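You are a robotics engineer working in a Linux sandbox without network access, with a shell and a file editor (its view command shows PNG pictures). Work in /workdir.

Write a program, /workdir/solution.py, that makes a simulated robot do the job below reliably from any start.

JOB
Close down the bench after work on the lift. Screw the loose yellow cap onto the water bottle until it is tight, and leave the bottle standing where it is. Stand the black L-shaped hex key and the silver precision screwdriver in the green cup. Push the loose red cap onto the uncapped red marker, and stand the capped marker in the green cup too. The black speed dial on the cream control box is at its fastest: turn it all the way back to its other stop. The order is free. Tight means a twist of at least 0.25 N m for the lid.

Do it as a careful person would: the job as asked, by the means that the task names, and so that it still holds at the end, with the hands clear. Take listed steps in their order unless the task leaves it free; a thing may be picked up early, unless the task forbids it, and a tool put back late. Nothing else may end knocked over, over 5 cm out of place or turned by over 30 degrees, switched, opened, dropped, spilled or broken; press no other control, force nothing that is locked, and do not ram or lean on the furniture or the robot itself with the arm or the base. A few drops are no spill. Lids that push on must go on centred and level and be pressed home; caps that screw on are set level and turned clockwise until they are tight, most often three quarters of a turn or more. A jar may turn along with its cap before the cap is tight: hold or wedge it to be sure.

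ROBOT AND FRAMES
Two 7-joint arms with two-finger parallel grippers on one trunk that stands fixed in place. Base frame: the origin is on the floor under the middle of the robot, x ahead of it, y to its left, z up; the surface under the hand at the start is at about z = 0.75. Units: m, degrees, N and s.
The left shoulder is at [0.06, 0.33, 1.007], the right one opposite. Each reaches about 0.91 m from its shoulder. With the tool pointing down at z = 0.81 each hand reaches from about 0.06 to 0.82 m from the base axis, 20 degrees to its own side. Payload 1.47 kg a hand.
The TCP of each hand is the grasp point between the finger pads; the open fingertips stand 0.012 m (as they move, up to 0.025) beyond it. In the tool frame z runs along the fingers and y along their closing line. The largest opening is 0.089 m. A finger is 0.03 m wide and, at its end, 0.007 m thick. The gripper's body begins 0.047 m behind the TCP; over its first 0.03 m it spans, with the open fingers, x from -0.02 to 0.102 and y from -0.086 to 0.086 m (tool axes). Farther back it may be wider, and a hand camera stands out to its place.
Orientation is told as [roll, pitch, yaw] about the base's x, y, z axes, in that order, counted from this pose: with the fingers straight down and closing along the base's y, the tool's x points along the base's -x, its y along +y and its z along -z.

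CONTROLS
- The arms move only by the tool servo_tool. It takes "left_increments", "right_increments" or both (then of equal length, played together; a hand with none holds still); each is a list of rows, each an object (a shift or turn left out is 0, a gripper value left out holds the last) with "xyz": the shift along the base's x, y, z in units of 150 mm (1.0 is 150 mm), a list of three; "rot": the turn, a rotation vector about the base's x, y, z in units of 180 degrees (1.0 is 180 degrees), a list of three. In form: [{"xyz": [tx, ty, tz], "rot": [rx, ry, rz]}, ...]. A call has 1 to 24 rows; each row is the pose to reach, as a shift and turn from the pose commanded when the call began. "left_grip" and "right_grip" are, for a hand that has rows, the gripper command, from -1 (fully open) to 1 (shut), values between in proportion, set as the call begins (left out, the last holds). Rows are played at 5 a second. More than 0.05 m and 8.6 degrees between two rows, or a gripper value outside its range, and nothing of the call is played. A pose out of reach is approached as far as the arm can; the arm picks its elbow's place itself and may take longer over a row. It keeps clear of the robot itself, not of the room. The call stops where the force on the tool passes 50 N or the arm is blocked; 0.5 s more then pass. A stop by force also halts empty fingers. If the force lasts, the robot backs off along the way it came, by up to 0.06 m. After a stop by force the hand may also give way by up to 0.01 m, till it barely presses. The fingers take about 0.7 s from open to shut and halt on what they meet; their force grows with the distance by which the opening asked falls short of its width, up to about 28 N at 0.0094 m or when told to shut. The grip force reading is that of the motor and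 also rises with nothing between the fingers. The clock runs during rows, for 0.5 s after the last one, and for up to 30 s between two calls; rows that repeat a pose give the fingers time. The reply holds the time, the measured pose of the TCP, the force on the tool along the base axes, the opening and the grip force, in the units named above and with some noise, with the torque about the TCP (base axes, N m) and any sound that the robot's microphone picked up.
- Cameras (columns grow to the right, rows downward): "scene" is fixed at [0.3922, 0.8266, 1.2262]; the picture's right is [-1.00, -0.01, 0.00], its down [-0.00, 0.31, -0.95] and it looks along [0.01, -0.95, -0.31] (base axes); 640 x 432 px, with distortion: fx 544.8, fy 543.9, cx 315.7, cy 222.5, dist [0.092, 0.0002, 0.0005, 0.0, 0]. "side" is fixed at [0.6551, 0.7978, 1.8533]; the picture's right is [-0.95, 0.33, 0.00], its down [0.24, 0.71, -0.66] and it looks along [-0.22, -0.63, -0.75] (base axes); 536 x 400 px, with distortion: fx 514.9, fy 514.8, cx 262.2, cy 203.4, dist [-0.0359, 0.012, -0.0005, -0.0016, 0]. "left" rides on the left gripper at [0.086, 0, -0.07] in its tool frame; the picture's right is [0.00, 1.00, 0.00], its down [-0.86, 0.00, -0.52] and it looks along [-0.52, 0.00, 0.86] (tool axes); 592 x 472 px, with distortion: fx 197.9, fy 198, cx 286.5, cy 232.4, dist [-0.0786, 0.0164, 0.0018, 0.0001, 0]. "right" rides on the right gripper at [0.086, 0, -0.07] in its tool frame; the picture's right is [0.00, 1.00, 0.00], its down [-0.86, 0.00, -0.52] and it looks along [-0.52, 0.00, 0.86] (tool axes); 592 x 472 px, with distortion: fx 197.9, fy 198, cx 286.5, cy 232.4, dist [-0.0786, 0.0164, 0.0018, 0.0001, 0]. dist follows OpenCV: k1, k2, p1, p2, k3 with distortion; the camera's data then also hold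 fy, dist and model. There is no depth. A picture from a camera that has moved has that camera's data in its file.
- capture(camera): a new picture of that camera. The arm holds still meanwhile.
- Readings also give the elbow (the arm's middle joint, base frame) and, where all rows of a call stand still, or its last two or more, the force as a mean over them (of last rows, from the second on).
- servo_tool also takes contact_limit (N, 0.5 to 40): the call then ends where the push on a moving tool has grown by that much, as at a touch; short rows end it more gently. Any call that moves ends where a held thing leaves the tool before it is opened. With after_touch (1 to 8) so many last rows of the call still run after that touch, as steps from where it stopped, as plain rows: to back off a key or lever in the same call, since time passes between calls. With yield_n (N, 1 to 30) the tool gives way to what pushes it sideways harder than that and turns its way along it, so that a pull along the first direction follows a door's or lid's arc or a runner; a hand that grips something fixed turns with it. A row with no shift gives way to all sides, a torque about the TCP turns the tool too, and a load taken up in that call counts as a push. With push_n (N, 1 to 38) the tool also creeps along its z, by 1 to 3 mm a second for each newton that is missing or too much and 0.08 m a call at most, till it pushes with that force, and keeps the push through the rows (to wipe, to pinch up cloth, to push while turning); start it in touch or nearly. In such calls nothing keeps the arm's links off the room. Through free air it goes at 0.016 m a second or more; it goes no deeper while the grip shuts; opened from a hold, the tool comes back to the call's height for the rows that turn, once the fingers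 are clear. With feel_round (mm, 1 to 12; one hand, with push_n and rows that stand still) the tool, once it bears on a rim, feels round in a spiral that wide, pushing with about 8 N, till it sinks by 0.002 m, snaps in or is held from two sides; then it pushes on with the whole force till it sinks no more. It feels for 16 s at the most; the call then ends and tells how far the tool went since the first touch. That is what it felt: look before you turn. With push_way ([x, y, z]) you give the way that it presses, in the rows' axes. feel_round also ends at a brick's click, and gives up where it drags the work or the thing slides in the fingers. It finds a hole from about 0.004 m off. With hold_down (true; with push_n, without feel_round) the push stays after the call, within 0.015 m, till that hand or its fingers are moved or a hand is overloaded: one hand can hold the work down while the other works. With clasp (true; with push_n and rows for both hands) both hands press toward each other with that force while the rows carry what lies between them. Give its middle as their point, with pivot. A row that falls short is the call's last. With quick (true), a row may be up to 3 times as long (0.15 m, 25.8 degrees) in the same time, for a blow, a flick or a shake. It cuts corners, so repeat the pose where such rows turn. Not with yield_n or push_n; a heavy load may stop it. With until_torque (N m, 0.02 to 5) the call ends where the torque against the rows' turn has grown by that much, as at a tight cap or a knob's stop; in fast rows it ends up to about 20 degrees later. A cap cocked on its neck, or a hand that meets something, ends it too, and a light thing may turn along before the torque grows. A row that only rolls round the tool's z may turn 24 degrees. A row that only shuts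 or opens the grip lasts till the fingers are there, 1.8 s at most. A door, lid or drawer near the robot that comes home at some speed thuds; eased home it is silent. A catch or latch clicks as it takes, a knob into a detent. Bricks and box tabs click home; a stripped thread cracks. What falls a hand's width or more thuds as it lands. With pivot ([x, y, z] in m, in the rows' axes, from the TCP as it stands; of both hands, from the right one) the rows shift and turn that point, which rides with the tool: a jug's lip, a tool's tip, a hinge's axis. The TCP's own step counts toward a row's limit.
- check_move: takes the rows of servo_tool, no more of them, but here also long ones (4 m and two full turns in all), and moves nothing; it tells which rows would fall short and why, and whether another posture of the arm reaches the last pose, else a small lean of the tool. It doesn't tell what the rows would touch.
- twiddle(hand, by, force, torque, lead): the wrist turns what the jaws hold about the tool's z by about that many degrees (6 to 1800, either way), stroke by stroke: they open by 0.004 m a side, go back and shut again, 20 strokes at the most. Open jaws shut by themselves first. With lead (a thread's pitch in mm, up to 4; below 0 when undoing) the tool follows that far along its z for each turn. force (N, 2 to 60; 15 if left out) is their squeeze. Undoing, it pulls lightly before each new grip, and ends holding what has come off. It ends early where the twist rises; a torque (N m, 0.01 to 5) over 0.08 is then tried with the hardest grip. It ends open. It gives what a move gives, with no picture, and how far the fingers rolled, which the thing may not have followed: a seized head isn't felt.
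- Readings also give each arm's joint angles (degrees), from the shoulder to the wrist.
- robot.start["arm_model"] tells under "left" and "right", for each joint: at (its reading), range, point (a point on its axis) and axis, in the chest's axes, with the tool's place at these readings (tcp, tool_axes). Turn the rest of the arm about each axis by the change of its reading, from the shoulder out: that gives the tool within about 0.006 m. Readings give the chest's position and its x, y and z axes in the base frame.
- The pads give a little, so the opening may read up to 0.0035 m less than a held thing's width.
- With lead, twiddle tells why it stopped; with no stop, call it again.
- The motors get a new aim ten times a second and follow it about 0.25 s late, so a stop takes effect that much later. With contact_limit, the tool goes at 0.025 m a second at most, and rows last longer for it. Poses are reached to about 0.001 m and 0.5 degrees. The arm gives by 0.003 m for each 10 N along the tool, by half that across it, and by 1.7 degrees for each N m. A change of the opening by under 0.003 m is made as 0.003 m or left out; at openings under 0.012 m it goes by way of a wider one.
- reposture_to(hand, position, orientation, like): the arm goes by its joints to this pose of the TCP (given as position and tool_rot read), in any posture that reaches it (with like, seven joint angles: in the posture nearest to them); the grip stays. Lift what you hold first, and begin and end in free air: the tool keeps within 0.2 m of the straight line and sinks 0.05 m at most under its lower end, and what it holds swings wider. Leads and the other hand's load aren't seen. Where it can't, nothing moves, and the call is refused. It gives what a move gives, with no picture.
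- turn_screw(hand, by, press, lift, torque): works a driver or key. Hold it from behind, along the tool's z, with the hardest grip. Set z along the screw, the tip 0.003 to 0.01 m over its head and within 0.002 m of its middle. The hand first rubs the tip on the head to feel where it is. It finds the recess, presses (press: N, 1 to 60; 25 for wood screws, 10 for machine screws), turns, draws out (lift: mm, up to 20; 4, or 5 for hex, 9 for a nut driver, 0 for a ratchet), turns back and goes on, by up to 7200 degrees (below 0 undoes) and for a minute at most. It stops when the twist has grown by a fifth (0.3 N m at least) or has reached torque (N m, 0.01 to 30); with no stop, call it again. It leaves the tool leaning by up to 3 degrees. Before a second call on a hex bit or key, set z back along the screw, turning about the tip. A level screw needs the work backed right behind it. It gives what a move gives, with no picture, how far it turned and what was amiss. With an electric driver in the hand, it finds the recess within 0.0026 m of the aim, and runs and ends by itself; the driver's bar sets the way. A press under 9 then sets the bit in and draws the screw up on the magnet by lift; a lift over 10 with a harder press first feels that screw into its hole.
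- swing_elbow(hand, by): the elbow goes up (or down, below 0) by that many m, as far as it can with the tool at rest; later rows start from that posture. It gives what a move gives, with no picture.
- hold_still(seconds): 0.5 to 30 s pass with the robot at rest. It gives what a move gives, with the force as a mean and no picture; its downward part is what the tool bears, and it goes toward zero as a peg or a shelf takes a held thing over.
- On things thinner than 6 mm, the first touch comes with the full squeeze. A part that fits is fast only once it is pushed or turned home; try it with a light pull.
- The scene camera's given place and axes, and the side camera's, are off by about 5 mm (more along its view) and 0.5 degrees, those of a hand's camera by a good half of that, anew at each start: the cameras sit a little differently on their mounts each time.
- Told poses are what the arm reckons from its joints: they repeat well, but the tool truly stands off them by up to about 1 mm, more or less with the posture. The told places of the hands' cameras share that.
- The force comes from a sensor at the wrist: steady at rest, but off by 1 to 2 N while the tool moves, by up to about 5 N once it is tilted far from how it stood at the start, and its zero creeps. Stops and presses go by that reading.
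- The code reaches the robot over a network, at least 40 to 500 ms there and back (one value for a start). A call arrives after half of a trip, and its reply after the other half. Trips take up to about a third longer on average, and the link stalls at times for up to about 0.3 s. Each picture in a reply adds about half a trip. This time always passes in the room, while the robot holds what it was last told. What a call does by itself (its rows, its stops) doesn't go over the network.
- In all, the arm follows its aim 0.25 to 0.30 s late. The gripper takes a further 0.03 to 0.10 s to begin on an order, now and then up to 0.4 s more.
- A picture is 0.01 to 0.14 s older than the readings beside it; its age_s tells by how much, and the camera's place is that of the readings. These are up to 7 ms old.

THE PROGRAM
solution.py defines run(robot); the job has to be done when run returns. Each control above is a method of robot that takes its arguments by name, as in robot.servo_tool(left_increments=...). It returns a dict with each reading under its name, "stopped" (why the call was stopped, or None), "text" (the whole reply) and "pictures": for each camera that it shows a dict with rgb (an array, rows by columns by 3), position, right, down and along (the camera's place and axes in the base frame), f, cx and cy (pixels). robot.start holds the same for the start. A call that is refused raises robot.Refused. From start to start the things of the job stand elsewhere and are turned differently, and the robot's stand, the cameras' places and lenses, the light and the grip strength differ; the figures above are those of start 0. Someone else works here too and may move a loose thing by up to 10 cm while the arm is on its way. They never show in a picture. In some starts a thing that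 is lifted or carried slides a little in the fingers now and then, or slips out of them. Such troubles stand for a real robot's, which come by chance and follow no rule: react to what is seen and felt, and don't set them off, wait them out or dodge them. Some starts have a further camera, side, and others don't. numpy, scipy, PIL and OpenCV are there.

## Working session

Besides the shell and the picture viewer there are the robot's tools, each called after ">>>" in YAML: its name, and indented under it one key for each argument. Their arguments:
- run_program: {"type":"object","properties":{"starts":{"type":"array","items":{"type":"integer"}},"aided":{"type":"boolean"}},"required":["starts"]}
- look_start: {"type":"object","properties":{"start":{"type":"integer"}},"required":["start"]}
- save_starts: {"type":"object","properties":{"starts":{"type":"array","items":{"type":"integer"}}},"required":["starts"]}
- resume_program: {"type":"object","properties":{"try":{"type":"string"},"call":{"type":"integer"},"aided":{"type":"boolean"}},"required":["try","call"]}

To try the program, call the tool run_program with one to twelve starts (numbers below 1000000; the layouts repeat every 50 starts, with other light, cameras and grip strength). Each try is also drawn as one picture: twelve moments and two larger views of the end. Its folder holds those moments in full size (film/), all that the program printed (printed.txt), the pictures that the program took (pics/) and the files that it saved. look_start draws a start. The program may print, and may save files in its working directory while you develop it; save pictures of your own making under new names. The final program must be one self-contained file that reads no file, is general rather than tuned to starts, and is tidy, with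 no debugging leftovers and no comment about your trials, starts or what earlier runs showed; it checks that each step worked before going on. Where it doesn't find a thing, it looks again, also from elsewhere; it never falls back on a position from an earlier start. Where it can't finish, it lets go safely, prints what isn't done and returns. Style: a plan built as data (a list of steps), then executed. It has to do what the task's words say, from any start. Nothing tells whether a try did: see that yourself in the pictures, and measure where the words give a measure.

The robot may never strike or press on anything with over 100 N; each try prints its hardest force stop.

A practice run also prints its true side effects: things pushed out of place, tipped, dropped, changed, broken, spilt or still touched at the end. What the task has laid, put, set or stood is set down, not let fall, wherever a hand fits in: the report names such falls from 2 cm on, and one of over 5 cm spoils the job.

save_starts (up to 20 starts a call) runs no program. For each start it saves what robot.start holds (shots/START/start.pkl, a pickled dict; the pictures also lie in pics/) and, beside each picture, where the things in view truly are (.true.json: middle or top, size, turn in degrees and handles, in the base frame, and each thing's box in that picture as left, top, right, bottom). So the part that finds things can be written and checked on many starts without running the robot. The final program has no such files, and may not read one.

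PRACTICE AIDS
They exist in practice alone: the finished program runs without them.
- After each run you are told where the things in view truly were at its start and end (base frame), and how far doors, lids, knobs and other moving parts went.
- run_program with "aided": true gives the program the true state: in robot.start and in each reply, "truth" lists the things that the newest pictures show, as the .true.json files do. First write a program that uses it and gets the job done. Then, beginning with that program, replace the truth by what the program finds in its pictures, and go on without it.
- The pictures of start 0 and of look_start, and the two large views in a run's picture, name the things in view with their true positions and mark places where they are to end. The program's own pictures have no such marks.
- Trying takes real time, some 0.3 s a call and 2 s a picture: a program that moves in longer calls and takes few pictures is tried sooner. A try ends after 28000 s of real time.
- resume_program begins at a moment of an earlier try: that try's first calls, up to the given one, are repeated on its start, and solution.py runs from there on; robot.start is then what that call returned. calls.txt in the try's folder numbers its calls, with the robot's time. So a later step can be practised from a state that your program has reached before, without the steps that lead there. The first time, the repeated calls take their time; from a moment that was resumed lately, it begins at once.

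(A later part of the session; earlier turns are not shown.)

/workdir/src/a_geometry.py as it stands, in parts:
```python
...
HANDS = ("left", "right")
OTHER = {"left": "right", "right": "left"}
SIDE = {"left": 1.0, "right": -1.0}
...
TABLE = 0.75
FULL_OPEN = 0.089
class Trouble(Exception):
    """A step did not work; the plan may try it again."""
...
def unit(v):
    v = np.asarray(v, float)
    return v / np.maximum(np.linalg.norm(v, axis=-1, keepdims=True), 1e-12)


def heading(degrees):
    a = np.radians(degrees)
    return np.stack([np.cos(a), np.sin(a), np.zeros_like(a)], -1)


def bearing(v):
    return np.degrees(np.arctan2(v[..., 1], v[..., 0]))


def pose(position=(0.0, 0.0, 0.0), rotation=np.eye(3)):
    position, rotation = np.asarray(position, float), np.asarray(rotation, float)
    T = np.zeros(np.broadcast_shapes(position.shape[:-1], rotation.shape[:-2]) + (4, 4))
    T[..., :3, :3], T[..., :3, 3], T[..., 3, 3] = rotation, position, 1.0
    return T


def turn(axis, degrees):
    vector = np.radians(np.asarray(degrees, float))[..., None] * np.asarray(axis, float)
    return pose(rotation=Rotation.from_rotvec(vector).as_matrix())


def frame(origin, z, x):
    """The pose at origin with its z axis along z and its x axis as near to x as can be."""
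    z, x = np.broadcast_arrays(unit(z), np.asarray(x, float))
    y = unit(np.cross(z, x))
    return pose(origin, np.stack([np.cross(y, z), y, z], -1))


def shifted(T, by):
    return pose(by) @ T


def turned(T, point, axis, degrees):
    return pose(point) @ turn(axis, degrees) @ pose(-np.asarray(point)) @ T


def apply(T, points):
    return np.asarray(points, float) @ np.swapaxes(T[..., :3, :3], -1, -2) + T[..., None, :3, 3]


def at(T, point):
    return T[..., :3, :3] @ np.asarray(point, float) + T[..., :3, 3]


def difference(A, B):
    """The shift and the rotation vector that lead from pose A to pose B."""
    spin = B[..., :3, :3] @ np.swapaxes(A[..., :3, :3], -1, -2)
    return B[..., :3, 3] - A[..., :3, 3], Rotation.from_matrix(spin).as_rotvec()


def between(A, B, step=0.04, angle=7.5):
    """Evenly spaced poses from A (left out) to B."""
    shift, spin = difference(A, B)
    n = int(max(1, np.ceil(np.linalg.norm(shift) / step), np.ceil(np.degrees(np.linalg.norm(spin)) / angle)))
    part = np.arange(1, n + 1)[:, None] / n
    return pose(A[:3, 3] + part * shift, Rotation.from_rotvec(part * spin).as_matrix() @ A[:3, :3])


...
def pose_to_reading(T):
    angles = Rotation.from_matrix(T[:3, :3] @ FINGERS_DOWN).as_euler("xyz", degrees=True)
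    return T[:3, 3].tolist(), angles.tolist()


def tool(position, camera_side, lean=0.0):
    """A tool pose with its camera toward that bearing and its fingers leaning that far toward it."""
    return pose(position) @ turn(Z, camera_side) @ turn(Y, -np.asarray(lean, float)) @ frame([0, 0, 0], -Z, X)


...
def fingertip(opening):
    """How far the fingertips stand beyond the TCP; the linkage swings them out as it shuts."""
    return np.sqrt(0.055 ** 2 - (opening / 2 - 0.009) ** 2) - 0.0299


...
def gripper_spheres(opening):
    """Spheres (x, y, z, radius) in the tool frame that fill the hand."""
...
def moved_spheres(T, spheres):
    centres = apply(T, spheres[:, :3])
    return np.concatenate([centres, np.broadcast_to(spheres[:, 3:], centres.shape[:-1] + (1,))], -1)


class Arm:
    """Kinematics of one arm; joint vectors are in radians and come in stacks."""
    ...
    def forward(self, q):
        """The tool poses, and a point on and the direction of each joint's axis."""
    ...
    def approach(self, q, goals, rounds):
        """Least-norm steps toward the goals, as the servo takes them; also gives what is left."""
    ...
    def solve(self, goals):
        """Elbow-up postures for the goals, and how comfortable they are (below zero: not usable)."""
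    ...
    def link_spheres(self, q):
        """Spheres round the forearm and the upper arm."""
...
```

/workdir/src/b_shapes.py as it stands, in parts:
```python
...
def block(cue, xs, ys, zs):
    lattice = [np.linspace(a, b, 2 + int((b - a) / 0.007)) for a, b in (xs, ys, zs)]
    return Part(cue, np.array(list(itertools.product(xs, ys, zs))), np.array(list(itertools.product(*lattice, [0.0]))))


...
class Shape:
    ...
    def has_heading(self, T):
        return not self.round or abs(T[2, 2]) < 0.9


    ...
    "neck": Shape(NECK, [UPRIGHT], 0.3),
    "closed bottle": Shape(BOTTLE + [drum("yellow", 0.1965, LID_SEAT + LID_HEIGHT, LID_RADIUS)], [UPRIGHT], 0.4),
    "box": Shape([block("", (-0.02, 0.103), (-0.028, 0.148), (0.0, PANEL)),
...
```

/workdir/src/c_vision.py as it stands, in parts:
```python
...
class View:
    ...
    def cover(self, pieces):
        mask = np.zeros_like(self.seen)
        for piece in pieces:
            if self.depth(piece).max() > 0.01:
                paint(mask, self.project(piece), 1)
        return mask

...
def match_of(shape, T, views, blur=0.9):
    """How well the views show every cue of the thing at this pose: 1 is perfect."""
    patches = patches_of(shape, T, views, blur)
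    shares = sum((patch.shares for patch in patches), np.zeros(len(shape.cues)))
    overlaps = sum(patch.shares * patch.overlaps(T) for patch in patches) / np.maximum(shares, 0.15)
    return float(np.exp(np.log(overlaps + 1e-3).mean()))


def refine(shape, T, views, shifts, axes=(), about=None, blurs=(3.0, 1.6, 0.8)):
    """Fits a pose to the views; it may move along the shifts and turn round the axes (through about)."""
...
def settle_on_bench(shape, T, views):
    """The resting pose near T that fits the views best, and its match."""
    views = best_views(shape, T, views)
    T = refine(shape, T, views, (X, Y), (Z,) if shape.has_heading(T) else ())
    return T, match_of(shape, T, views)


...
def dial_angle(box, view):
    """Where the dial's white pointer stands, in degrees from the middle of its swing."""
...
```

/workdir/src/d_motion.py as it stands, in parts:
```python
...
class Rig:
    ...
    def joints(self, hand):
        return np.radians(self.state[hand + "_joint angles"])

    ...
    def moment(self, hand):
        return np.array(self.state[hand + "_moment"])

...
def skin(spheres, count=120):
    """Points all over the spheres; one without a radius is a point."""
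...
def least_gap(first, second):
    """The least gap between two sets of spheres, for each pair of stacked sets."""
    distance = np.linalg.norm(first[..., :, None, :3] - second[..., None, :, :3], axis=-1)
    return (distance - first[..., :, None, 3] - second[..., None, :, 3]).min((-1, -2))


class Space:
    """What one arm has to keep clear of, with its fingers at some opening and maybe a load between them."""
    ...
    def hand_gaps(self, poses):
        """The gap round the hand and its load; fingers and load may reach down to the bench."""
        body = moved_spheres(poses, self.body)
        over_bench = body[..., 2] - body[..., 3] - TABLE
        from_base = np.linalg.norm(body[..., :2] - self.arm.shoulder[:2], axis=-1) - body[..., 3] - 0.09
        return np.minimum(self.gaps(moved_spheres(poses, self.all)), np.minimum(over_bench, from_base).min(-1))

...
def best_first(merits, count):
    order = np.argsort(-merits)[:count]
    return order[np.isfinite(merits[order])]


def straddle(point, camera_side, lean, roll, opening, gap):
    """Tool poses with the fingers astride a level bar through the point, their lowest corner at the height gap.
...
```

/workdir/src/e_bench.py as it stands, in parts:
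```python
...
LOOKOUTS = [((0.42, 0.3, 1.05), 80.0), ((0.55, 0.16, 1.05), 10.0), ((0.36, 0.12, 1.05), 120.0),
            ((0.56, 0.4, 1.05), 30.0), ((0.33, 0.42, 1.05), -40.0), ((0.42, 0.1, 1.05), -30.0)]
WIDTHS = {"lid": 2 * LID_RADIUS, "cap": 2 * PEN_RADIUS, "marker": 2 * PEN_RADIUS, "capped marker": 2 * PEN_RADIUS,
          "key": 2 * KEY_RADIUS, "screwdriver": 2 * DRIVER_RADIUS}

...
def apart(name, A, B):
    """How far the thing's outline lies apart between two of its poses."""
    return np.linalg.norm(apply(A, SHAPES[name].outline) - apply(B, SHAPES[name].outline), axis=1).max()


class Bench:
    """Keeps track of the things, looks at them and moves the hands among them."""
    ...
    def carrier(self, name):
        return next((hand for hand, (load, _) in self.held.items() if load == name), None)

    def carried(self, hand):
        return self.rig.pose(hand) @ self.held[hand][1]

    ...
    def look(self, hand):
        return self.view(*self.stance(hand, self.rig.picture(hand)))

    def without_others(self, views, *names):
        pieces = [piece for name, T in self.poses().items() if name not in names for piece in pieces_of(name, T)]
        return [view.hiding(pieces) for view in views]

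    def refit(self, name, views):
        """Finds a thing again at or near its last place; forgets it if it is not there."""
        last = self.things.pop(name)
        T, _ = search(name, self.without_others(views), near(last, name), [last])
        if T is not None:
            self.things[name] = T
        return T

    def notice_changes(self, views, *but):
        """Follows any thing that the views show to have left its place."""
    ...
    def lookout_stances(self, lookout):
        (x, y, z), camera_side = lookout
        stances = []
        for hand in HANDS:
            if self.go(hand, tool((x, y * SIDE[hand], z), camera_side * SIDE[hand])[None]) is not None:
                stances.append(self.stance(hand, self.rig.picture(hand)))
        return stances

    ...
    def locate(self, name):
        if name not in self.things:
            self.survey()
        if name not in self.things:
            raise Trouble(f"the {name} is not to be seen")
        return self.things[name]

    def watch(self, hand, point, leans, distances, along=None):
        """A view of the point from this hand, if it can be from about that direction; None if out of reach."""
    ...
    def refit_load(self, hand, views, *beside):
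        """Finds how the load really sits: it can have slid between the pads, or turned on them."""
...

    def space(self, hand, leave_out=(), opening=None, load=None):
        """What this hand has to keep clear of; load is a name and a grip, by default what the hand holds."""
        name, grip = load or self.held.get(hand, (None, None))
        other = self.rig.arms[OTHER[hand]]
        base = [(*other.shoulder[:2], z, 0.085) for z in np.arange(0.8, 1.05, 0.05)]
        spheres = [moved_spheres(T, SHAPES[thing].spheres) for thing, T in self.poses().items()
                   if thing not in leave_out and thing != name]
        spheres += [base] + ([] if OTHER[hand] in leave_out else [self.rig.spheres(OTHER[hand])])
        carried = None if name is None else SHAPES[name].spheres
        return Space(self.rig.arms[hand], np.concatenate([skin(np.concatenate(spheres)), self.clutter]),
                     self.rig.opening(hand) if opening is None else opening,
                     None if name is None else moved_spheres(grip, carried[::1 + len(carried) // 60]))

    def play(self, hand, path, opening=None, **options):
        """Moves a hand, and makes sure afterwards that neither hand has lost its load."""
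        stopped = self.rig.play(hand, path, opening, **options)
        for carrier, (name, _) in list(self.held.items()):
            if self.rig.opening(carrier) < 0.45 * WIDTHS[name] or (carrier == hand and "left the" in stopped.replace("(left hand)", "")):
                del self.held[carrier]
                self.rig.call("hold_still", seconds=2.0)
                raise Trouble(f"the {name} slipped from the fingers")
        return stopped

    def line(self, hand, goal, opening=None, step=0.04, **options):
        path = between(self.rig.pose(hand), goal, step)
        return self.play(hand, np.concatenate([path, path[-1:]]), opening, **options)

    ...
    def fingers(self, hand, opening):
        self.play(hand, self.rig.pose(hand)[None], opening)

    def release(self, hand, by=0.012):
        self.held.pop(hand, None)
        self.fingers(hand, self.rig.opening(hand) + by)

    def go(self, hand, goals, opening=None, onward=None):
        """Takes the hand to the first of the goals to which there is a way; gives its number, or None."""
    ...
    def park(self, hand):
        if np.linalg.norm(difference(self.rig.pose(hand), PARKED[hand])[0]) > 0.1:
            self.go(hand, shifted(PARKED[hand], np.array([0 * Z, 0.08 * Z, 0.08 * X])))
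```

```bash
cd /workdir; python - <<'EOF'
s=open('src/e_bench.py').read()
s=s.replace(''' or (carrier == hand and "left the" in stopped.replace("(left hand)", "")):''',':')
a=s.index('    def space(self'); b=s.index('    def play(self')
s=s[:a]+'''    def space(self, hand, leave_out=(), opening=None, loaded=True):
        """What this hand has to keep clear of, but for the things or the other hand that are left out."""
        name, grip = self.held.get(hand, (None, None))
        base = [(*self.rig.arms[OTHER[hand]].shoulder[:2], z, 0.085) for z in np.arange(0.8, 1.05, 0.05)]
        spheres = [moved_spheres(T, SHAPES[thing].spheres) for thing, T in self.poses().items()
                   if thing not in leave_out and thing != name]
        spheres += [base] + ([] if OTHER[hand] in leave_out else [self.rig.spheres(OTHER[hand])])
        load = None
        if name and loaded:
            load = moved_spheres(grip, SHAPES[name].spheres[::1 + len(SHAPES[name].spheres) // 60])
        return Space(self.rig.arms[hand], np.concatenate([skin(np.concatenate(spheres)), self.clutter]),
                     self.rig.opening(hand) if opening is None else opening, load)

'''+s[b:]
open('src/e_bench.py','w').write(s)
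EOF
cat > src/f_handling.py <<'EOF'


# ---------------------------------------------------------------- picking up and setting down

@dataclass
class Hold:
    """How a lying thing may be taken: the least, best and most of each measure."""
    along: tuple            # the place on its axis
    lean: tuple             # the fingers' lean toward its free end, degrees
    free_end: float         # 1 or -1: the way along its axis to the end that sticks out of the hand
    roll: float = 12.0


HOLDS = {
    "key": [Hold((0.077, 0.084, 0.087), (36.0, 47.0, 56.0), -1.0, roll=4.0)],
    "screwdriver": [Hold((0.01, 0.028, 0.045), (0.0, 30.0, 52.0), 1.0)],
    "marker": [Hold((0.012, 0.032, 0.052), (-15.0, 10.0, 45.0), 1.0)],
    "capped marker": [Hold((0.008, 0.015, 0.024), (20.0, 42.0, 55.0), 1.0),
                      Hold((0.111, 0.12, 0.127), (20.0, 42.0, 55.0), -1.0)],
    "cap": [Hold((0.03, 0.035, 0.04), (15.0, 35.0, 55.0), -1.0)],
}
UPRIGHT_HOLDS = {"lid": (0.0045, 50.0), "cap": (0.022, 25.0)}       # the fingertips' height, the most lean
PLAY, HOVER = 0.016, 0.07


class Handler(Bench):
    """Takes things from the bench and sets them down on it."""

    def grasps(self, name, T, anyhow=False, count=500):
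        """Tool poses that take the resting thing, and how well each agrees with its hold."""
        opening, random = WIDTHS[name] + PLAY, self.random
        if not SHAPES[name].has_heading(T):
            height, most = UPRIGHT_HOLDS[name]
            lean = most * np.maximum(random.uniform(-0.7, 1, count), 0)
            poses = straddle(T[:3, 3], random.uniform(-180, 180, count), lean, 0.0, WIDTHS[name], TABLE + height)
            return poses, -0.05 * lean
        holds = HOLDS[name]
        if anyhow:
            length = np.ptp(SHAPES[name].outline[:, 2])
            holds = [Hold((0.012, 0.5 * length, min(length - 0.008, 0.11)), (0.0, 0.0, 52.0), end, holds[0].roll)
                     for end in (1.0, -1.0)]
        poses, merits = [], []
        for hold in holds:
            along, lean = random.triangular(*hold.along, count), random.uniform(hold.lean[0], hold.lean[2], count)
            roll = hold.roll * random.uniform(-1, 1, count) * (random.random(count) < 0.5)
            side = bearing(hold.free_end * T[:3, 2])
            poses.append(straddle(T[:3, 3] + along[:, None] * T[:3, 2], side, lean, roll, opening, TABLE + 0.0004))
            merits.append(-25 * abs(along - hold.along[1]) - 0.02 * abs(lean - hold.lean[1]) - 0.06 * abs(roll))
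        return np.concatenate(poses), np.concatenate(merits)

    def choose_grasps(self, name, hands, suits, anyhow):
        """Hands and grasps, the best first; suits tells how well a hand and grip serve what comes next."""
        T, choices = self.locate(name), []
        poses, merits = self.grasps(name, T, anyhow)
        for hand in hands:
            space = self.space(hand, [name, OTHER[hand]], WIDTHS[name] + PLAY)
            total = merits + space.merits(poses)
            best = best_first(total, 40)
            hovers = space.merits(shifted(poses[best], HOVER * Z))
            for k in best[np.isfinite(hovers)][::3]:
                choices.append((total[k] + (suits(hand, np.linalg.inv(poses[k]) @ T) if suits else 0.0), hand, poses[k]))
        return [choice[1:] for choice in sorted(choices, key=lambda choice: -choice[0]) if np.isfinite(choice[0])]

    def hover_over(self, name, choices):
        """Takes a hand over the thing for one of the grasps; gives the hand and its grip, or None."""
        for hand in dict.fromkeys(hand for hand, _ in choices):
            self.park(OTHER[hand])
            grasps = np.array([grasp for h, grasp in choices if h == hand][:5])
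            k = self.go(hand, shifted(grasps, HOVER * Z), WIDTHS[name] + PLAY, lambda k: grasps[k][None])
            if k is not None:
                return hand, np.linalg.inv(grasps[k]) @ self.things[name]
        return None

    def close_in(self, hand, name, grip):
        """Lowers the open fingers round the thing, looking on the way; False if it is no longer there."""
        for height in (0.024, 0.0):
            last, views = self.things[name], [self.look(hand)]
            self.notice_changes(views, name)
            T = self.refit(name, views)
            if T is None or apart(name, last, T) > 0.015:
                return False
            grasp = T @ np.linalg.inv(grip)
            if self.space(hand, [name]).hand_gaps(grasp) < 0.001:
                return False
            self.line(hand, shifted(grasp, (self.rig.pose(hand) - grasp)[2, 3] * Z))
            self.line(hand, shifted(grasp, height * Z), step=0.005 if height else 0.003, contact_limit=4.0)
            if self.rig.pose(hand)[2, 3] > grasp[2, 3] + height + 0.003:
                return False
        return True

    def take(self, name, hands, suits=None, anyhow=False):
        """Picks a thing up, first moving it to a better place if need be; gives the hand that has it."""
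        for _ in range(5):
            reached = self.hover_over(name, self.choose_grasps(name, hands, suits, anyhow))
            if reached is None and anyhow:
                break
            if reached is None:
                self.set_down(self.take(name, [hand for hand in HANDS if hand not in self.held], anyhow=True))
                continue
            hand, grip = reached
            if self.close_in(hand, name, grip):
                self.fingers(hand, 0.0)
                if abs(self.rig.opening(hand) - WIDTHS[name]) < 0.004:
                    self.held[hand] = name, centred(name, np.linalg.inv(self.rig.pose(hand)) @ self.things.pop(name))
                    self.shift(hand, HOVER * Z, step=0.02)
                    return hand
                self.fingers(hand, WIDTHS[name] + PLAY)
            self.shift(hand, HOVER * Z)
        raise Trouble(f"found no way to pick up the {name}")

    def set_down(self, hand):
        """Lays the load on a free place in front of the robot, its free end away from the robot."""
        name, grip = self.held[hand]
        self.park(OTHER[hand])
        spots = self.random.uniform((0.4, -0.25, 0.0), (0.58, 0.25, 0.0), (800, 3))
        headings = self.random.uniform(-180, 180, 800)
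        rests = [rest for rest in SHAPES[name].rests
                 for rest in (rest @ turn(Z, np.arange(0, 360, 5.0) if SHAPES[name].round else [0.0]))]
        rest = min(rests, key=lambda rest: self.tilt_of(rest @ np.linalg.inv(grip)))
        rest = shifted(rest, -at(rest, SHAPES[name].middle) * (1, 1, 0))
        places = pose(spots) @ turn(Z, headings) @ rest
        space = self.space(hand, opening=WIDTHS[name] + PLAY)
        goals = places @ np.linalg.inv(grip)
        room = space.tree.query(apply(places, SHAPES[name].outline[::6]) + 0.02 * Z)[0].min(-1)
        merits = space.merits(goals) + 40 * np.minimum(room, 0.11) + 20 * np.minimum(spots[:, 0], 0.46)
        if SHAPES[name].has_heading(rest):
            merits += 2 * HOLDS[name][0].free_end * places[:, 0, 2]
        best = best_first(merits, 6)
        k = self.go(hand, shifted(goals[best], 0.04 * Z), onward=lambda k: goals[best[k]][None])
        if k is None:
            raise Trouble(f"found no place to set down the {name}")
        self.line(hand, shifted(goals[best[k]], -0.004 * Z), step=0.003, contact_limit=3.0)
        self.things[name] = places[best[k]]
        self.release(hand, PLAY)
        self.shift(hand, HOVER * Z)
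        self.refit(name, [self.look(hand)])

    @staticmethod
    def tilt_of(T):
        """How far a tool pose is from pointing down with its fingers side by side and its camera on top."""
        return T[2, 2] + 2 * abs(T[2, 1]) + 2 * max(0.0, -T[2, 0] - 0.3)


def centred(name, grip):
    """The grip after the pads have brought the thing's axis into the plane between them."""
    axis, point = grip[:3, 2], at(grip, (0, 0, np.clip(-grip[:3, 3] @ grip[:3, 2], 0, None)))
    squared = turned(grip, point, unit(np.cross(axis, unit(axis * (1, 0, 1))) + 1e-12), np.degrees(abs(np.arcsin(axis[1]))))
    return shifted(squared, -point[1] * Y)
EOF
cat > src/g_job.py <<'EOF'


# ---------------------------------------------------------------- the job

TIGHT, TIGHTEN_TO = 0.28, 0.4           # N m on the lid


class Job(Handler):
    """The steps of the job. Each can be begun again after a Trouble."""

    def __init__(self, robot):
        super().__init__(robot)
        self.holder, self.lid_is_on, self.dial = None, False, -DIAL_SWING

    # ---- the bottle

    def over_neck(self, sides, rise=0.0):
        """Upright tool poses with the fingers round the lid as it sits on the bottle."""
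        height = LID_SEAT + 0.003 + UPRIGHT_HOLDS["lid"][0] + fingertip(WIDTHS["lid"]) + rise
        return tool(self.things["bottle"][:3, 3] + height * Z, sides)

    def bottle_holds(self, hand):
        """Tool poses that hold the bottle from the side, the best first."""
        sides, lean, height = self.random.uniform((-180, 78, 0.108), (180, 90, 0.124), (700, 3)).T
        poses = tool(self.things["bottle"][:3, 3] + height[:, None] * Z, sides, lean) @ pose(-0.006 * Z)
        space, turner = self.space(hand, [OTHER[hand]], FULL_OPEN), self.rig.arms[OTHER[hand]]
        merits = space.merits(poses) + 0.5 * space.merits(poses @ pose(-0.075 * Z))
        turning = self.over_neck(np.arange(-180.0, 180.0, 30.0))
        postures, comfort = turner.solve(turning)
        turning_arm = np.concatenate([turner.link_spheres(postures)[comfort.argmax()],
                                      moved_spheres(turning, gripper_spheres(0.04)[:7]).reshape(-1, 4)])
        best = best_first(merits, 60 if comfort.max() > 0 else 0)
        if len(best):
            room = least_gap(space.arm.link_spheres(space.arm.solve(poses[best])[0]), turning_arm)
            merits[best] += np.where(room > 0.02, 15 * np.minimum(room, 0.1), -np.inf) + 3 * min(comfort.max(), 0.35)
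        best = best[best_first(merits[best], 8)]
        return poses[best], merits[best]

    def hold_bottle(self, hand):
        for _ in range(4):
            last, holds = self.locate("bottle"), self.bottle_holds(hand)[0]
            befores = holds @ pose(-0.075 * Z)
            k = self.go(hand, shifted(befores, 0.12 * Z), FULL_OPEN, lambda k: np.array([befores[k], holds[k]]))
            if k is None:
                break
            for goal in (befores[k], holds[k]):
                views = [self.look(hand)]
                self.notice_changes(views, "bottle")
                T = self.refit_bottle(views)
                if T is None or apart("bottle", last, T) > 0.015:
                    break
                goal = shifted(goal, (T - last)[:3, 3])
                if self.line(hand, goal, step=0.005, contact_limit=4.0):
                    break
            else:
                self.holder = hand
                self.fingers(hand, 2 * BOTTLE_RADIUS + 0.006)
                self.fingers(hand, 0.0)
                if abs(self.rig.opening(hand) - 2 * BOTTLE_RADIUS) < 0.007:
                    return
                self.free_bottle()
        raise Trouble("found no way to hold the bottle")

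    def refit_bottle(self, views):
        """Finds the bottle by its neck where that is near and plain to see, else by all of it."""
        T, match = settle_on_bench(SHAPES["neck"], self.things["bottle"], self.without_others(views, "bottle"))
        if match < SHAPES["neck"].least_match:
            return self.refit("bottle", views)
        self.things["bottle"] = T
        return T

    def free_bottle(self):
        if self.holder:
            hand, self.holder = self.holder, None
            self.fingers(hand, FULL_OPEN)
            self.line(hand, self.rig.pose(hand) @ pose(-0.075 * Z), step=0.02)

    def seats(self, grip, rise):
        """Tool poses that have the lid level over the neck, turned every way."""
        return (shifted(self.things["bottle"], (BOTTLE_HEIGHT + rise) * Z) @ turn(Z, np.arange(0.0, 360.0, 5.0))
                @ np.linalg.inv(grip))

    def seat_lid(self, hand):
        """Sets the held lid level on the neck and lets go of it."""
        holder = OTHER[hand]
        seats = self.seats(self.held[hand][1], 0.02)
        across = abs(seats[:, :3, 0] @ self.rig.pose(holder)[:3, 1])
        best = best_first(self.space(hand).merits(seats) + 2 * across, 8)
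        if self.go(hand, seats[best], onward=lambda k: shifted(seats[best[k]], -0.03 * Z)[None]) is None:
            raise Trouble("found no way to bring the lid to the bottle")
        for rise in (0.003, 0.003, None, 0.003, 0.003, None):
            views = [self.look(hand), self.look(holder)]
            if self.refit_bottle(views) is None:
                raise Trouble("lost sight of the bottle")
            self.refit_load(hand, views, "bottle")
            lid, neck = self.carried(hand), self.things["bottle"][:3, 3]
            level = frame(neck + (BOTTLE_HEIGHT + (rise or 0.003)) * Z, Z, lid[:3, 0]) @ np.linalg.inv(self.held[hand][1])
            self.line(hand, level, step=0.004, contact_limit=3.0)
            if rise is None:
                self.shift(hand, -0.015 * Z, step=0.0012, contact_limit=3.0)
                if self.carried(hand)[2, 3] < TABLE + BOTTLE_HEIGHT - 0.004:
                    self.lid_is_on = True
                    return self.release(hand)
                self.shift(hand, 0.006 * Z)
        raise Trouble("the lid does not sink onto the neck")

    def screw_lid(self, hand):
        """Turns the lid clockwise, in strokes, until it takes the torque."""
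        for _ in range(4):
            starts = self.over_neck(np.arange(-180.0, 180.0, 5.0))
            postures, comfort = self.rig.arms[hand].solve(starts)
            best = best_first(np.where(comfort > 0.03, -postures[:, 6], -np.inf), 24)[::3]
            k = self.go(hand, shifted(starts[best], 0.025 * Z), WIDTHS["lid"] + 0.012, lambda k: starts[best[k]][None])
            if k is None or self.line(hand, starts[best[k]], step=0.005, contact_limit=4.0):
                raise Trouble("found no way to grip the lid on the bottle")
            self.fingers(hand, 0.0)
            if abs(self.rig.opening(hand) - WIDTHS["lid"]) > 0.004:
                self.lid_is_on = False
                raise Trouble("the lid is not on the neck")
            twist, at_rest = 0.0, self.rig.moment(hand)[2]
            while twist < TIGHT and self.rig.joints(hand)[6] < np.radians(130):
                T = self.rig.pose(hand)
                rows = turned(T, T[:3, 3], Z, -np.arange(8.0, min(161.0, 165 - np.degrees(self.rig.joints(hand)[6])), 8.0))
                stopped = self.play(hand, rows, push_n=6.0, until_torque=TIGHTEN_TO)
                twist = abs(self.rig.moment(hand)[2] - at_rest)
                if stopped:
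                    break
            sunk = starts[0, 2, 3] - self.rig.pose(hand)[2, 3]
            self.release(hand)
            self.shift(hand, 0.03 * Z)
            if twist >= TIGHT:
                return sunk
        raise Trouble("the lid does not get tight")

    def close_bottle(self):
        self.locate("bottle")
        holders = [OTHER[self.carrier("lid")]] if self.carrier("lid") else HANDS
        holder = max(holders, key=lambda hand: max(self.bottle_holds(hand)[1], default=-np.inf) + 0.5 * SIDE[hand])
        hand = OTHER[holder]
        if not self.lid_is_on and not self.carrier("lid"):
            self.take("lid", [hand], lambda hand, grip: 0.3 * self.space(hand, ["lid", holder], WIDTHS["lid"]).merits(
                self.seats(grip, 0.0)).max())
        self.park(hand)
        self.hold_bottle(holder)
        if not self.lid_is_on:
            self.seat_lid(hand)
            self.loose.remove("lid")
        self.screw_lid(hand)
        self.things["closed bottle"] = self.things.pop("bottle")
        self.loose[self.loose.index("bottle")] = "closed bottle"
        self.free_bottle()

    # ---- the dial

    def dial_strokes(self, hand, count=500):
        """Paths along which the fingers, astride the dial's bar, turn it past its slow stop; the best first."""
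        box, random = self.things["box"], self.random
        lean, back = random.uniform(-15, 52, count), random.choice((0.0, 180.0), count, p=(0.8, 0.2))
        rolls = random.uniform(-22, 22, (2, count)) * random.choice((0.0, 0.5, 1.0), count)
        part = np.linspace(0, 1, 22)[:, None]
        sides = bearing(box[:3, 0]) + self.dial + part * (DIAL_SWING + 13 - self.dial) + back
        paths = np.swapaxes(straddle(at(box, (0, 0, DIAL_TOP - 0.005)), sides, lean, rolls[0] + part * (rolls[1] - rolls[0]),
                                     0.018, TABLE + DIAL_TOP - 0.0125), 0, 1)
        space = self.space(hand, [OTHER[hand]], 0.02)
        merits = -0.08 * abs(rolls).max(0) - 0.01 * abs(lean - 15) - back / 180
        for poses in (paths[:, 0], paths[:, 7], paths[:, 14], paths[:, -1], shifted(paths[:, 0], 0.04 * Z)):
            usable = np.isfinite(merits)
            merits[usable] += space.merits(poses[usable], 0.003) / 5
        best = best_first(merits, 6)
        return paths[best], merits[best], abs(rolls).max(0)[best]

    def read_dial(self, hand):
        """Looks at the box from where the hand is; False if it is not where it was or the dial can't be read."""
        last, view = self.things["box"], self.look(hand)
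        box = self.refit("box", [view])
        angle = None if box is None else dial_angle(box, view)
        self.dial = self.dial if angle is None else angle
        return angle is not None and np.linalg.norm((box - last)[:3, 3]) < 0.012

    def turn_dial(self):
        for _ in range(4):
            last = self.locate("box")
            hand, (paths, _, rolls) = max(((hand, self.dial_strokes(hand)) for hand in HANDS),
                                          key=lambda choice: max(choice[1][1], default=-np.inf))
            self.park(OTHER[hand])
            k = self.go(hand, shifted(paths[:, 0], 0.04 * Z), 0.03, lambda k: paths[k])
            if k is None:
                break
            planned = self.dial
            if not self.read_dial(hand) or abs(self.dial - planned) > 10:
                continue
            path, roll = self.things["box"] @ np.linalg.inv(last) @ paths[k], np.radians(rolls[k])
            self.line(hand, shifted(path[0], 0.02 * Z), 0.02)
            if not self.line(hand, path[0], step=0.003, contact_limit=3.0):
                self.fingers(hand, DIAL_WIDTH * np.cos(roll) + 0.011 * np.sin(roll) + 0.0015)
                self.play(hand, path[1:], until_torque=0.3)
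                self.dial = DIAL_SWING
                self.release(hand, 0.011)
            self.shift(hand, 0.04 * Z)
            self.fingers(hand, 0.04)
            if self.read_dial(hand) and self.dial > DIAL_SWING - 7:
                return
        raise Trouble("the dial did not get to its slow stop")

    # ---- the marker

    def meetings(self, marker_hand, cap_hand, count=2500):
        """Poses of the two hands in free air with the cap home on the marker, the best first."""
        grips = [np.linalg.inv(self.held[hand][1]) for hand in (marker_hand, cap_hand)]
        side, rise, spin, askew = self.random.uniform((15, 5, -180, -25), (165, 70, 180, 25), (count, 4)).T
        axes = heading(side * SIDE[cap_hand]) * np.cos(np.radians(rise))[:, None] + np.sin(np.radians(rise))[:, None] * Z
        points = self.random.uniform((0.42, -0.18, 0.88), (0.56, 0.18, 1.12), (count, 3))
        joint = frame(points, axes, X)
        cameras = [bearing(at(grip, self.mounts[marker_hand][:3, 3])) for grip in grips]
        quarter = cameras[0] - cameras[1] + self.random.choice((-90.0, 90.0), count) + askew
        markers = joint @ turn(Z, spin) @ pose(-BARREL_END * Z) @ grips[0]
        caps = joint @ turn(Z, spin + quarter) @ grips[1]
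        merits = -0.02 * abs(askew) - 4 * points[:, 2] - 1.5 * markers[:, 2, 2]
        for hand, poses in ((marker_hand, markers), (cap_hand, caps), (cap_hand, shifted(caps, 0.05 * axes))):
            usable = np.isfinite(merits)
            merits[usable] += self.space(hand, [OTHER[hand], "marker", "cap"]).merits(poses[usable], 0.035)
        best = best_first(merits, 60)
        if len(best):
            arms = [np.concatenate([moved_spheres(poses[best], gripper_spheres(WIDTHS["cap"])),
                                    self.rig.arms[hand].link_spheres(self.rig.arms[hand].solve(poses[best])[0])], 1)
                    for hand, poses in ((marker_hand, markers), (cap_hand, caps))]
            room = least_gap(*arms)
            merits[best] += np.where(room > 0.008, 100 * np.minimum(room, 0.025), -np.inf)
        best = best[best_first(merits[best], 5)]
        return markers[best], caps[best], axes[best]

    def aim_cap(self, marker_hand, cap_hand, gap):
        """Looks at both with both hands, then holds the cap in line, its mouth that far before the tip."""
        views = [self.look(marker_hand), self.look(cap_hand)]
        for hand in (marker_hand, cap_hand):
            name = self.held[hand][0]
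            if self.refit_load(hand, views) < 0.7 * SHAPES[name].least_match:
                raise Trouble(f"the {name} is not to be seen in the hand")
            fit = refine(SHAPES[name], self.carried(hand), self.without_others(views, name), (X, Y, Z), blurs=(0.8,))
            self.held[hand] = name, np.linalg.inv(self.rig.pose(hand)) @ fit
        marker, cap = self.carried(marker_hand), self.carried(cap_hand)
        aimed = frame(at(marker, (0, 0, MARKER_LENGTH + gap)), marker[:3, 2], cap[:3, 0])
        self.line(cap_hand, aimed @ np.linalg.inv(self.held[cap_hand][1]), step=0.01)
        return np.linalg.norm(np.cross((aimed - cap)[:3, 3], marker[:3, 2]))

    def push_cap(self, marker_hand, cap_hand):
        """Slides the cap over the tip and presses it; True if it has gone home."""
        way = -self.carried(marker_hand)[:3, 2]
        self.rig.heard = ""
        self.shift(cap_hand, 0.036 * way, step=0.003, contact_limit=3.0)
        self.play(cap_hand, self.rig.pose(cap_hand)[None], push_n=22.0, feel_round=4.0, push_way=way.tolist())
        gap = at(np.linalg.inv(self.carried(marker_hand)) @ self.carried(cap_hand), (0, 0, 0))[2] - BARREL_END
        return gap < 0.002 or ("snap" in self.rig.heard and gap < 0.008)

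    def cap_marker(self):
        places = {name: self.poses().get(name) if self.carrier(name) else self.locate(name) for name in ("marker", "cap")}
        cap_hand = self.carrier("cap") or OTHER.get(self.carrier("marker")) or (
            "left" if places["cap"][1, 3] > places["marker"][1, 3] else "right")
        marker_hand = OTHER[cap_hand]
        for name, hand in (("marker", marker_hand), ("cap", cap_hand)):
            if not self.carrier(name):
                self.take(name, [hand])
        markers, caps, axes = self.meetings(marker_hand, cap_hand)
        self.park(cap_hand)
        k = self.go(marker_hand, markers)
        if k is None or self.go(cap_hand, shifted(caps[k], 0.06 * axes[k])[None], onward=lambda _: caps[k][None]) is None:
            raise Trouble("found no way to bring cap and marker together")
        for _ in range(3):
            for gap in (0.012, 0.006, 0.006):
                if self.aim_cap(marker_hand, cap_hand, gap) < 0.001 and gap < 0.01:
                    break
            if self.push_cap(marker_hand, cap_hand):
                return self.keep_capped_marker(marker_hand, cap_hand)
            self.shift(cap_hand, 0.05 * axes[k], step=0.01)
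        raise Trouble("the cap does not go home")

    def keep_capped_marker(self, marker_hand, cap_hand):
        """Lets go with the hand that has the worse way to the cup."""
        grips = {marker_hand: self.held[marker_hand][1], cap_hand: self.held[cap_hand][1] @ pose(-BARREL_END * Z)}
        keeper = max(HANDS, key=lambda hand: self.cup_merit("capped marker", hand, grips[hand]) + (hand == cap_hand))
        self.loose = [name for name in self.loose if name not in ("marker", "cap")] + ["capped marker"]
        self.held = {keeper: ("capped marker", grips[keeper])}
        self.release(OTHER[keeper], 0.02)
        self.line(OTHER[keeper], self.rig.pose(OTHER[keeper]) @ pose(-0.06 * Z), step=0.02)

    # ---- the cup

    def stances_in_cup(self, name, upward, count, gaps, spread):
        """Poses, in the cup's frame, of the thing standing on its floor and leaning toward its wall."""
        shape, random = SHAPES[name], self.random
        length, radius = shape.outline[:, 2].max(), WIDTHS[name] / 2
        foot = length if upward < 0 else 0.0
        reach = min(length, CUP_HEIGHT - CUP_FLOOR)
        wall = CUP_FOOT + (CUP_RIM - CUP_FOOT) * reach / CUP_HEIGHT - radius - random.uniform(*gaps, count)
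        feet = heading(random.uniform(0, 360, count)) * spread * np.sqrt(random.random((count, 1)))
        axes = heading(random.uniform(0, 360, count)) * wall[:, None] + reach * Z - feet
        T = frame(feet, upward * axes, X) @ turn(Z, random.uniform(0, 360, count)) @ pose(-foot * Z)
        return shifted(T, Z * (CUP_FLOOR - apply(T, shape.outline)[..., 2].min(-1, keepdims=True)))

    def cup_spots(self, name, upward):
        """Where the thing can be lowered into the cup past what is in it already, with the merit of each."""
        key = (name, upward, len(self.in_cup))
        if key not in self.spots:
            spots = self.stances_in_cup(name, upward, 4000, (0.0045, 0.009), 0.02)
            tilt = np.degrees(np.arccos(abs(spots[:, 2, 2])))
            spots, tilt = spots[(tilt > 5) & (tilt < 20)], tilt[(tilt > 5) & (tilt < 20)]
            spheres = moved_spheres(spots, SHAPES[name].spheres[::2])
            inner = CUP_FOOT - 0.001 + (CUP_RIM - CUP_FOOT) * spheres[..., 2] / CUP_HEIGHT
            room = np.where(spheres[..., 2] < CUP_HEIGHT, inner - np.linalg.norm(spheres[..., :2], axis=-1), 1.0)
            merits = np.where((room - spheres[..., 3]).min(-1) > 0.003, -0.03 * tilt, -np.inf)
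            for other, T in self.in_cup.items():
                inside = moved_spheres(T, SHAPES[other].spheres[::2])
                inside = inside[inside[:, 2] > 0.012]
                gaps = np.min([least_gap(spheres + (0, 0, rise, 0), inside) for rise in np.arange(0, 0.14, 0.02)], 0)
                merits += 150 * np.minimum(gaps, 0.008) - 2 * (gaps < 0.001)
            best = best_first(merits, 500)
            self.spots[key] = spots[best], merits[best]
        return self.spots[key]

    def cup_goals(self, name, hand, grip):
        """Tool poses that stand the thing in the cup, and the merit of each."""
        cup = self.locate("cup")
        spots, merits = self.cup_spots(name, 1.0 if np.linalg.inv(grip)[2, 3] > SHAPES[name].middle[2] else -1.0)
        goals = cup @ spots @ np.linalg.inv(grip)
        space = self.space(hand, [name, "marker", "cap", OTHER[hand]], WIDTHS[name] + 0.01, loaded=False)
        merits = merits + space.merits(goals)
        usable = np.isfinite(merits)
        merits[usable] += 0.3 * space.merits(shifted(goals[usable], self.cup_lift() * Z))
        return goals, merits

    def cup_merit(self, name, hand, grip):
        return self.cup_goals(name, hand, grip)[1].max(initial=-np.inf)

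    def cup_lift(self):
        """From how far above its place a thing is lowered."""
        return 0.018 + max([CUP_HEIGHT] + [apply(T, SHAPES[name].outline)[:, 2].max() for name, T in self.in_cup.items()])

    def find_in_cup(self, name, views, hint):
        """The thing's pose in the cup's frame, or None if the views don't show it there."""
        shape, cup = SHAPES[name], self.things["cup"]
        wall = apply(cup, SHAPES["cup"].outline)
        views = self.without_others(views, name, "cup")
        for view in views:
            view.seen = view.seen & (1 - view.cover([wall]) | view.cover([wall[len(wall) // 2:]]))
        tried = cup @ self.stances_in_cup(name, np.sign(hint[2, 2]), 120, (0.0, 0.002), CUP_FOOT - 0.004)
        starts = [cup @ hint] + sorted(tried, key=lambda T: -match_of(shape, T, views, 2.5))[:2]
        fits = [refine(shape, T, views, (X, Y), (X, Y) if shape.round else (X, Y, Z)) for T in starts]
        match, T = max(((match_of(shape, T, views), T) for T in fits), key=lambda pair: pair[0])
        return np.linalg.inv(cup) @ T if match > 0.2 else None

    def aim_over_cup(self, hand):
        """Brings the load over the cup and looks with both hands; gives the tool pose that stands it."""
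        name, lift, goal = self.held[hand][0], self.cup_lift() * Z, None
        for _ in range(4):
            goals, merits = self.cup_goals(name, hand, self.held[hand][1])
            if goal is not None:
                shift, spin = difference(goal, goals)
                away = np.linalg.norm(shift, axis=1) / 0.02 + np.linalg.norm(spin, axis=1) / 0.3
                merits = merits - 0.7 * away
            best = best_first(merits, 18)[::3]
            if goal is not None and len(best) and away[best[0]] < 2:
                self.line(hand, shifted(goals[best[0]], lift), step=0.02)
                return goals[best[0]]
            self.park(OTHER[hand])
            k = self.go(hand, shifted(goals[best], lift), onward=lambda k: between(shifted(goals[best[k]], lift), goals[best[k]]))
            if k is None:
                return None
            goal = goals[best[k]]
            mouth = at(self.things["cup"], (0, 0, CUP_HEIGHT + 0.03))
            views = [self.watch(OTHER[hand], mouth, (25, 60), (0.14, 0.28), goal[:3, 1]), self.look(hand)]
            views = [view for view in views if view]
            if self.refit("cup", views) is None:
                goal = None
            self.refit_load(hand, views, "cup")
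        raise Trouble("could not take aim at the cup")

    def stand_in_cup(self, name):
        for _ in range(4):
            hand = self.carrier(name) or self.take(name, HANDS, lambda hand, grip: self.cup_merit(name, hand, grip))
            goal = self.aim_over_cup(hand)
            if goal is None:
                self.set_down(hand)
                continue
            hover, cup = self.rig.pose(hand), self.things["cup"]
            if not self.line(hand, shifted(goal, 0.015 * Z), step=0.005, contact_limit=3.0):
                self.line(hand, shifted(goal, -0.004 * Z), step=0.0015, contact_limit=2.0)
            arrived = self.rig.pose(hand)[2, 3] < goal[2, 3] + 0.01
            if arrived and match_of(SHAPES["cup"], cup, self.without_others([self.look(hand)], "cup")) > 0.5:
                spot = self.in_cup[name] = np.linalg.inv(cup) @ self.carried(hand)
                self.release(hand, 0.01)
                self.line(hand, hover, step=0.02)
                return self.check_in_cup(name, hand, spot)
            self.line(hand, hover, step=0.02)
            self.spots = {}
        raise Trouble(f"the {name} does not go down into the cup")

    def check_in_cup(self, name, hand, spot):
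        self.park(OTHER[hand])
        mouth = at(self.things["cup"], (0, 0, CUP_HEIGHT))
        view = self.watch(hand, mouth, (0, 25), (0.09, 0.16)) or self.look(hand)
        self.refit("cup", [view])
        found = self.find_in_cup(name, [view], spot) if "cup" in self.things else None
        if found is not None:
            self.in_cup[name] = found

    # ---- between the steps

    def recover(self):
        self.free_bottle()

    def let_go(self):
        for hand in list(self.held):
            self.set_down(hand)

    def withdraw(self):
        for hand in HANDS:
            self.park(hand)


@dataclass
class Step:
    title: str
    action: str
    arguments: tuple = ()
    after: str = ""


PLAN = [
    Step("screw the lid onto the bottle", "close_bottle"),
    Step("turn the speed dial to slow", "turn_dial"),
    Step("stand the hex key in the cup", "stand_in_cup", ("key",)),
    Step("push the cap onto the marker", "cap_marker"),
    Step("stand the marker in the cup", "stand_in_cup", ("capped marker",), after="push the cap onto the marker"),
    Step("stand the screwdriver in the cup", "stand_in_cup", ("screwdriver",)),
]


def attempt(title, action, *arguments):
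    try:
        action(*arguments)
        return True
    except Trouble as trouble:
        print(f"{title}: {trouble}")
        return False


def run(robot):
    job, done = Job(robot), set()
    job.spots = {}
    attempt("look over the bench", job.survey)
    for step in PLAN * 2:
        if step.title in done or (step.after and step.after not in done):
            continue
        for _ in range(3):
            if attempt(step.title, getattr(job, step.action), *step.arguments):
                done.add(step.title)
                break
            attempt("get free", job.recover)
        else:
            attempt("let go", job.let_go)
    attempt("withdraw", job.withdraw)
    for step in PLAN:
        print(("done: " if step.title in done else "NOT done: ") + step.title)
EOF
cat > dev/fake.py <<'EOF'
"""Kinematic stand-in for the robot, with true poses in place of pictures: tests the planning only."""
import sys,pickle,json,glob,time,traceback
exec(''.join(open(f).read() for f in sorted(glob.glob('src/[a-z]_*.py'))))
S0=pickle.load(open('shots/0/start.pkl','rb'))
def truth_of(i):
    th={}
    for f in glob.glob(f'shots/{i}/pics/*.true.json'):
        for t in json.load(open(f))['things']: th[t['name']]=t
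    return th
def lay(n,c,y,rest=0):
    c=np.array([c[0],c[1],0.]); R=SHAPES[n].rests[rest]
    if n=='key':
        T=shifted(turn(Z,y+180)@R,c+0.045*heading(y)-0.0155*heading(y+90))
        return T if rest or T[:3,0]@heading(y+90)>0 else lay(n,c,y,1)
    if n=='marker': return shifted(turn(Z,y+90)@R,c-0.059*heading(y+90))
    if n=='screwdriver': return shifted(turn(Z,y)@R,c-0.083*heading(y))
    if n=='box': return shifted(turn(Z,6.)@R,c+(0,0.0027,0))
    return shifted(R,c)
def layout(i):
    rng=np.random.default_rng(i)
    if i<30:
        th=truth_of(i); off=np.array(th['marker cap']['centre'][:2])-(0.37,0.261)
    else: off=np.array([rng.choice([-.05,0,.05]),rng.choice([0,-.05,-.1])])
    W={n:lay(n,np.array(p)+off,-90) for n,p in dict(marker=(.449,.1),cap=(.37,.261),lid=(.65,-.1),box=(.742,.097)).items()}
    clutter=np.concatenate([block('',(x+off[0]-.024,x+off[0]+.024),(y+off[1]-.024,y+off[1]+.024),(TABLE+.015,TABLE+h)).spheres[:,:3] for x,y,h in((.65,.3,.075),(.73,.315,.09),(.81,.3,.11))])
    if i<30:
        for n,t in dict(cup='plastic cup',bottle='water bottle',key='hex key',screwdriver='precision screwdriver').items(): W[n]=lay(n,th[t]['centre'],th[t]['yaw'])
    else:
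        for n,(x0,x1,y0,y1),g in(('bottle',(.36,.58,-.22,.24),.03),('cup',(.4,.6,-.1,.35),.026),('key',(.34,.58,.02,.52),.025),('screwdriver',(.35,.6,-.38,-.08),.025)):
            while True:
                T=lay(n,rng.uniform((x0,y0),(x1,y1))+off,rng.uniform(-180,180))
                pts=np.concatenate([apply(V,SHAPES[m].spheres[:,:3]) for m,V in W.items()]+[clutter])[:,:2]
                if cKDTree(pts).query(apply(T,SHAPES[n].spheres[:,:3])[:,:2])[0].min()>g+0.008: break
            W[n]=T
    return W,clutter
class Fake:
    class Refused(Exception): pass
    def __init__(self):
        self.start=dict(S0); self.arms={h:Arm(S0,h) for h in HANDS}; self.q={h:np.radians(S0[h+'_joint angles']) for h in HANDS}
        self.op={h:FULL_OPEN for h in HANDS}; self.n=self.rows=0; self.width=0; self.twist=0; self.start.update(self.read()); self.worst=0
    def T(self,h): return self.arms[h].forward(self.q[h][None])[0][0]
    def read(self,stopped=None):
        r={'stopped':stopped}
        for h in HANDS:
            r[h+'_position'],r[h+'_tool_rot']=pose_to_reading(self.T(h)); r[h+'_opening']=self.op[h]; r[h+'_joint angles']=np.degrees(self.q[h]); r[h+'_moment']=[0,0,0.44*(self.twist>265)]
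        return r
    def capture(self,camera): return {'pictures':S0['pictures']}
    def hold_still(self,seconds): return self.read()
    def servo_tool(self,**k):
        self.n+=1; h='left' if 'left_increments' in k else 'right'; T0=last=self.T(h); arm=self.arms[h]
        if h+'_grip' in k: self.op[h]=(1-k[h+'_grip'])/2*FULL_OPEN or self.width
        for row in k[h+'_increments']:
            T=pose(T0[:3,3]+0.15*np.array(row['xyz']),Rotation.from_rotvec(np.pi*np.array(row['rot'])).as_matrix()@T0[:3,:3]); self.rows+=1
            a,b=difference(last,T); assert np.linalg.norm(a)<0.05 and np.degrees(np.linalg.norm(b))<8.6,('row too long',a,b); last=T
            q,e=arm.approach(self.q[h][None],T[None],4); self.q[h]=np.clip(q[0],arm.low,arm.high)
            err=np.linalg.norm(difference(self.T(h),T)[0])+.3*np.linalg.norm(difference(self.T(h),T)[1])
            if err>0.003 and not self.worst: self.worst=1; print('   SHORT',h,np.degrees(q[0]).round(),[f.name for f in traceback.extract_stack()[3:-2]])
            if 'push_n' in k and 'until_torque' in k:
                self.twist+=8
                if self.twist>265: return self.read('torque')
        return self.read()
def stub(robot,W,clutter,log):
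    def survey(s):
        if s.top is None:
            s.first_views=None; s.lookout_stances(LOOKOUTS[0]); s.lookout_stances(LOOKOUTS[1]); s.top=1; s.things=dict(W); s.clutter=clutter
    Bench.survey=survey; Bench.stance=lambda s,h,p:None; Bench.look=lambda s,h:1; Bench.refit=lambda s,n,v:s.things[n]; Bench.notice_changes=lambda *a:0
    Bench.refit_load=lambda *a:1.0; Job.refit_bottle=lambda s,v:s.things['bottle']; Bench.without_others=lambda s,v,*a:v
    Job.read_dial=lambda s,h:True; Job.find_in_cup=lambda s,n,v,h:h
    g=globals(); g['match_of']=lambda *a:1.0; g['refine']=lambda sh,T,*a,**k:T
    def wrap(cls,name,before=None,after=None):
        f=ORIG.setdefault(name,getattr(cls,name))
        def w(s,*a,**k):
            if before: before(s,*a)
            r=f(s,*a,**k)
            if after: after(s,r,*a)
            return r
        setattr(cls,name,w)
    def setw(w): robot.width=w
    wrap(Handler,'close_in',lambda s,h,n,g:setw(WIDTHS[n]),lambda s,r,h,n,g:log.append('%s:%s%d/%.0f'%(n[:4],h[0],np.degrees(np.arccos(-s.rig.pose(h)[2,2])),1e3*s.space(h,[n]).hand_gaps(s.rig.pose(h)))))
    wrap(Job,'hold_bottle',lambda *a:setw(0.062),lambda s,r,h:log.append('hold:%s%d'%(h[0],bearing(s.rig.pose(h)[:3,2]))))
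    wrap(Job,'screw_lid',lambda *a:setw(0.032)); wrap(Handler,'set_down',lambda s,h:log.append('RELAY'))
    wrap(Job,'dial_strokes',None,lambda s,r,h:len(r[0]) and log.append('dial:%s%d,%d'%(h[0],np.degrees(np.arccos(-r[0][0,0,2,2])),r[2][0])))
    wrap(Job,'aim_over_cup',None,lambda s,r,h:r is not None and log.append('cup:%s%d/%.0f'%(h[0],np.degrees(np.arccos(-r[2,2])),1e3*s.space(h,loaded=False,opening=s.rig.opening(h)+.01).hand_gaps(r))))
    wrap(Bench,'watch',None,lambda s,r,*a:r is None and log.append('NOWATCH'))
ORIG={}
if __name__=='__main__':
    import io,contextlib
    for i in eval(sys.argv[1]):
        W,clutter=layout(i); robot=Fake(); log=[]; stub(robot,W,clutter,log); t0=time.time(); out=io.StringIO()
        with contextlib.redirect_stdout(out): run(robot)
        print(i,'%.0fs %dc %dr'%(time.time()-t0,robot.n,robot.rows),' '.join(log))
        for l in dict.fromkeys(out.getvalue().splitlines()):
            if not l.startswith('done'): print('    ',l)
        sys.stdout.flush()
EOF
OMP_NUM_THREADS=1 python dev/fake.py "[0]"
```

```text
Traceback (most recent call last):
  File "/workdir/dev/fake.py", line 90, in <module>
    with contextlib.redirect_stdout(out): run(robot)
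                                          ~~~^^^^^^^
  File "<string>", line 1684, in run
  File "<string>", line 1669, in attempt
  File "<string>", line 1412, in turn_dial
  File "<string>", line 1412, in <genexpr>
  File "/workdir/dev/fake.py", line 74, in w
    r=f(s,*a,**k)
  File "<string>", line 1391, in dial_strokes
  File "<string>", line 857, in straddle
  File "<string>", line 50, in turn
  File "scipy/spatial/transform/_rotation.pyx", line 1280, in scipy.spatial.transform._rotation.Rotation.from_rotvec
ValueError: Expected `rot_vec` to have shape (3,) or (N, 3), got (22, 500, 3)
```

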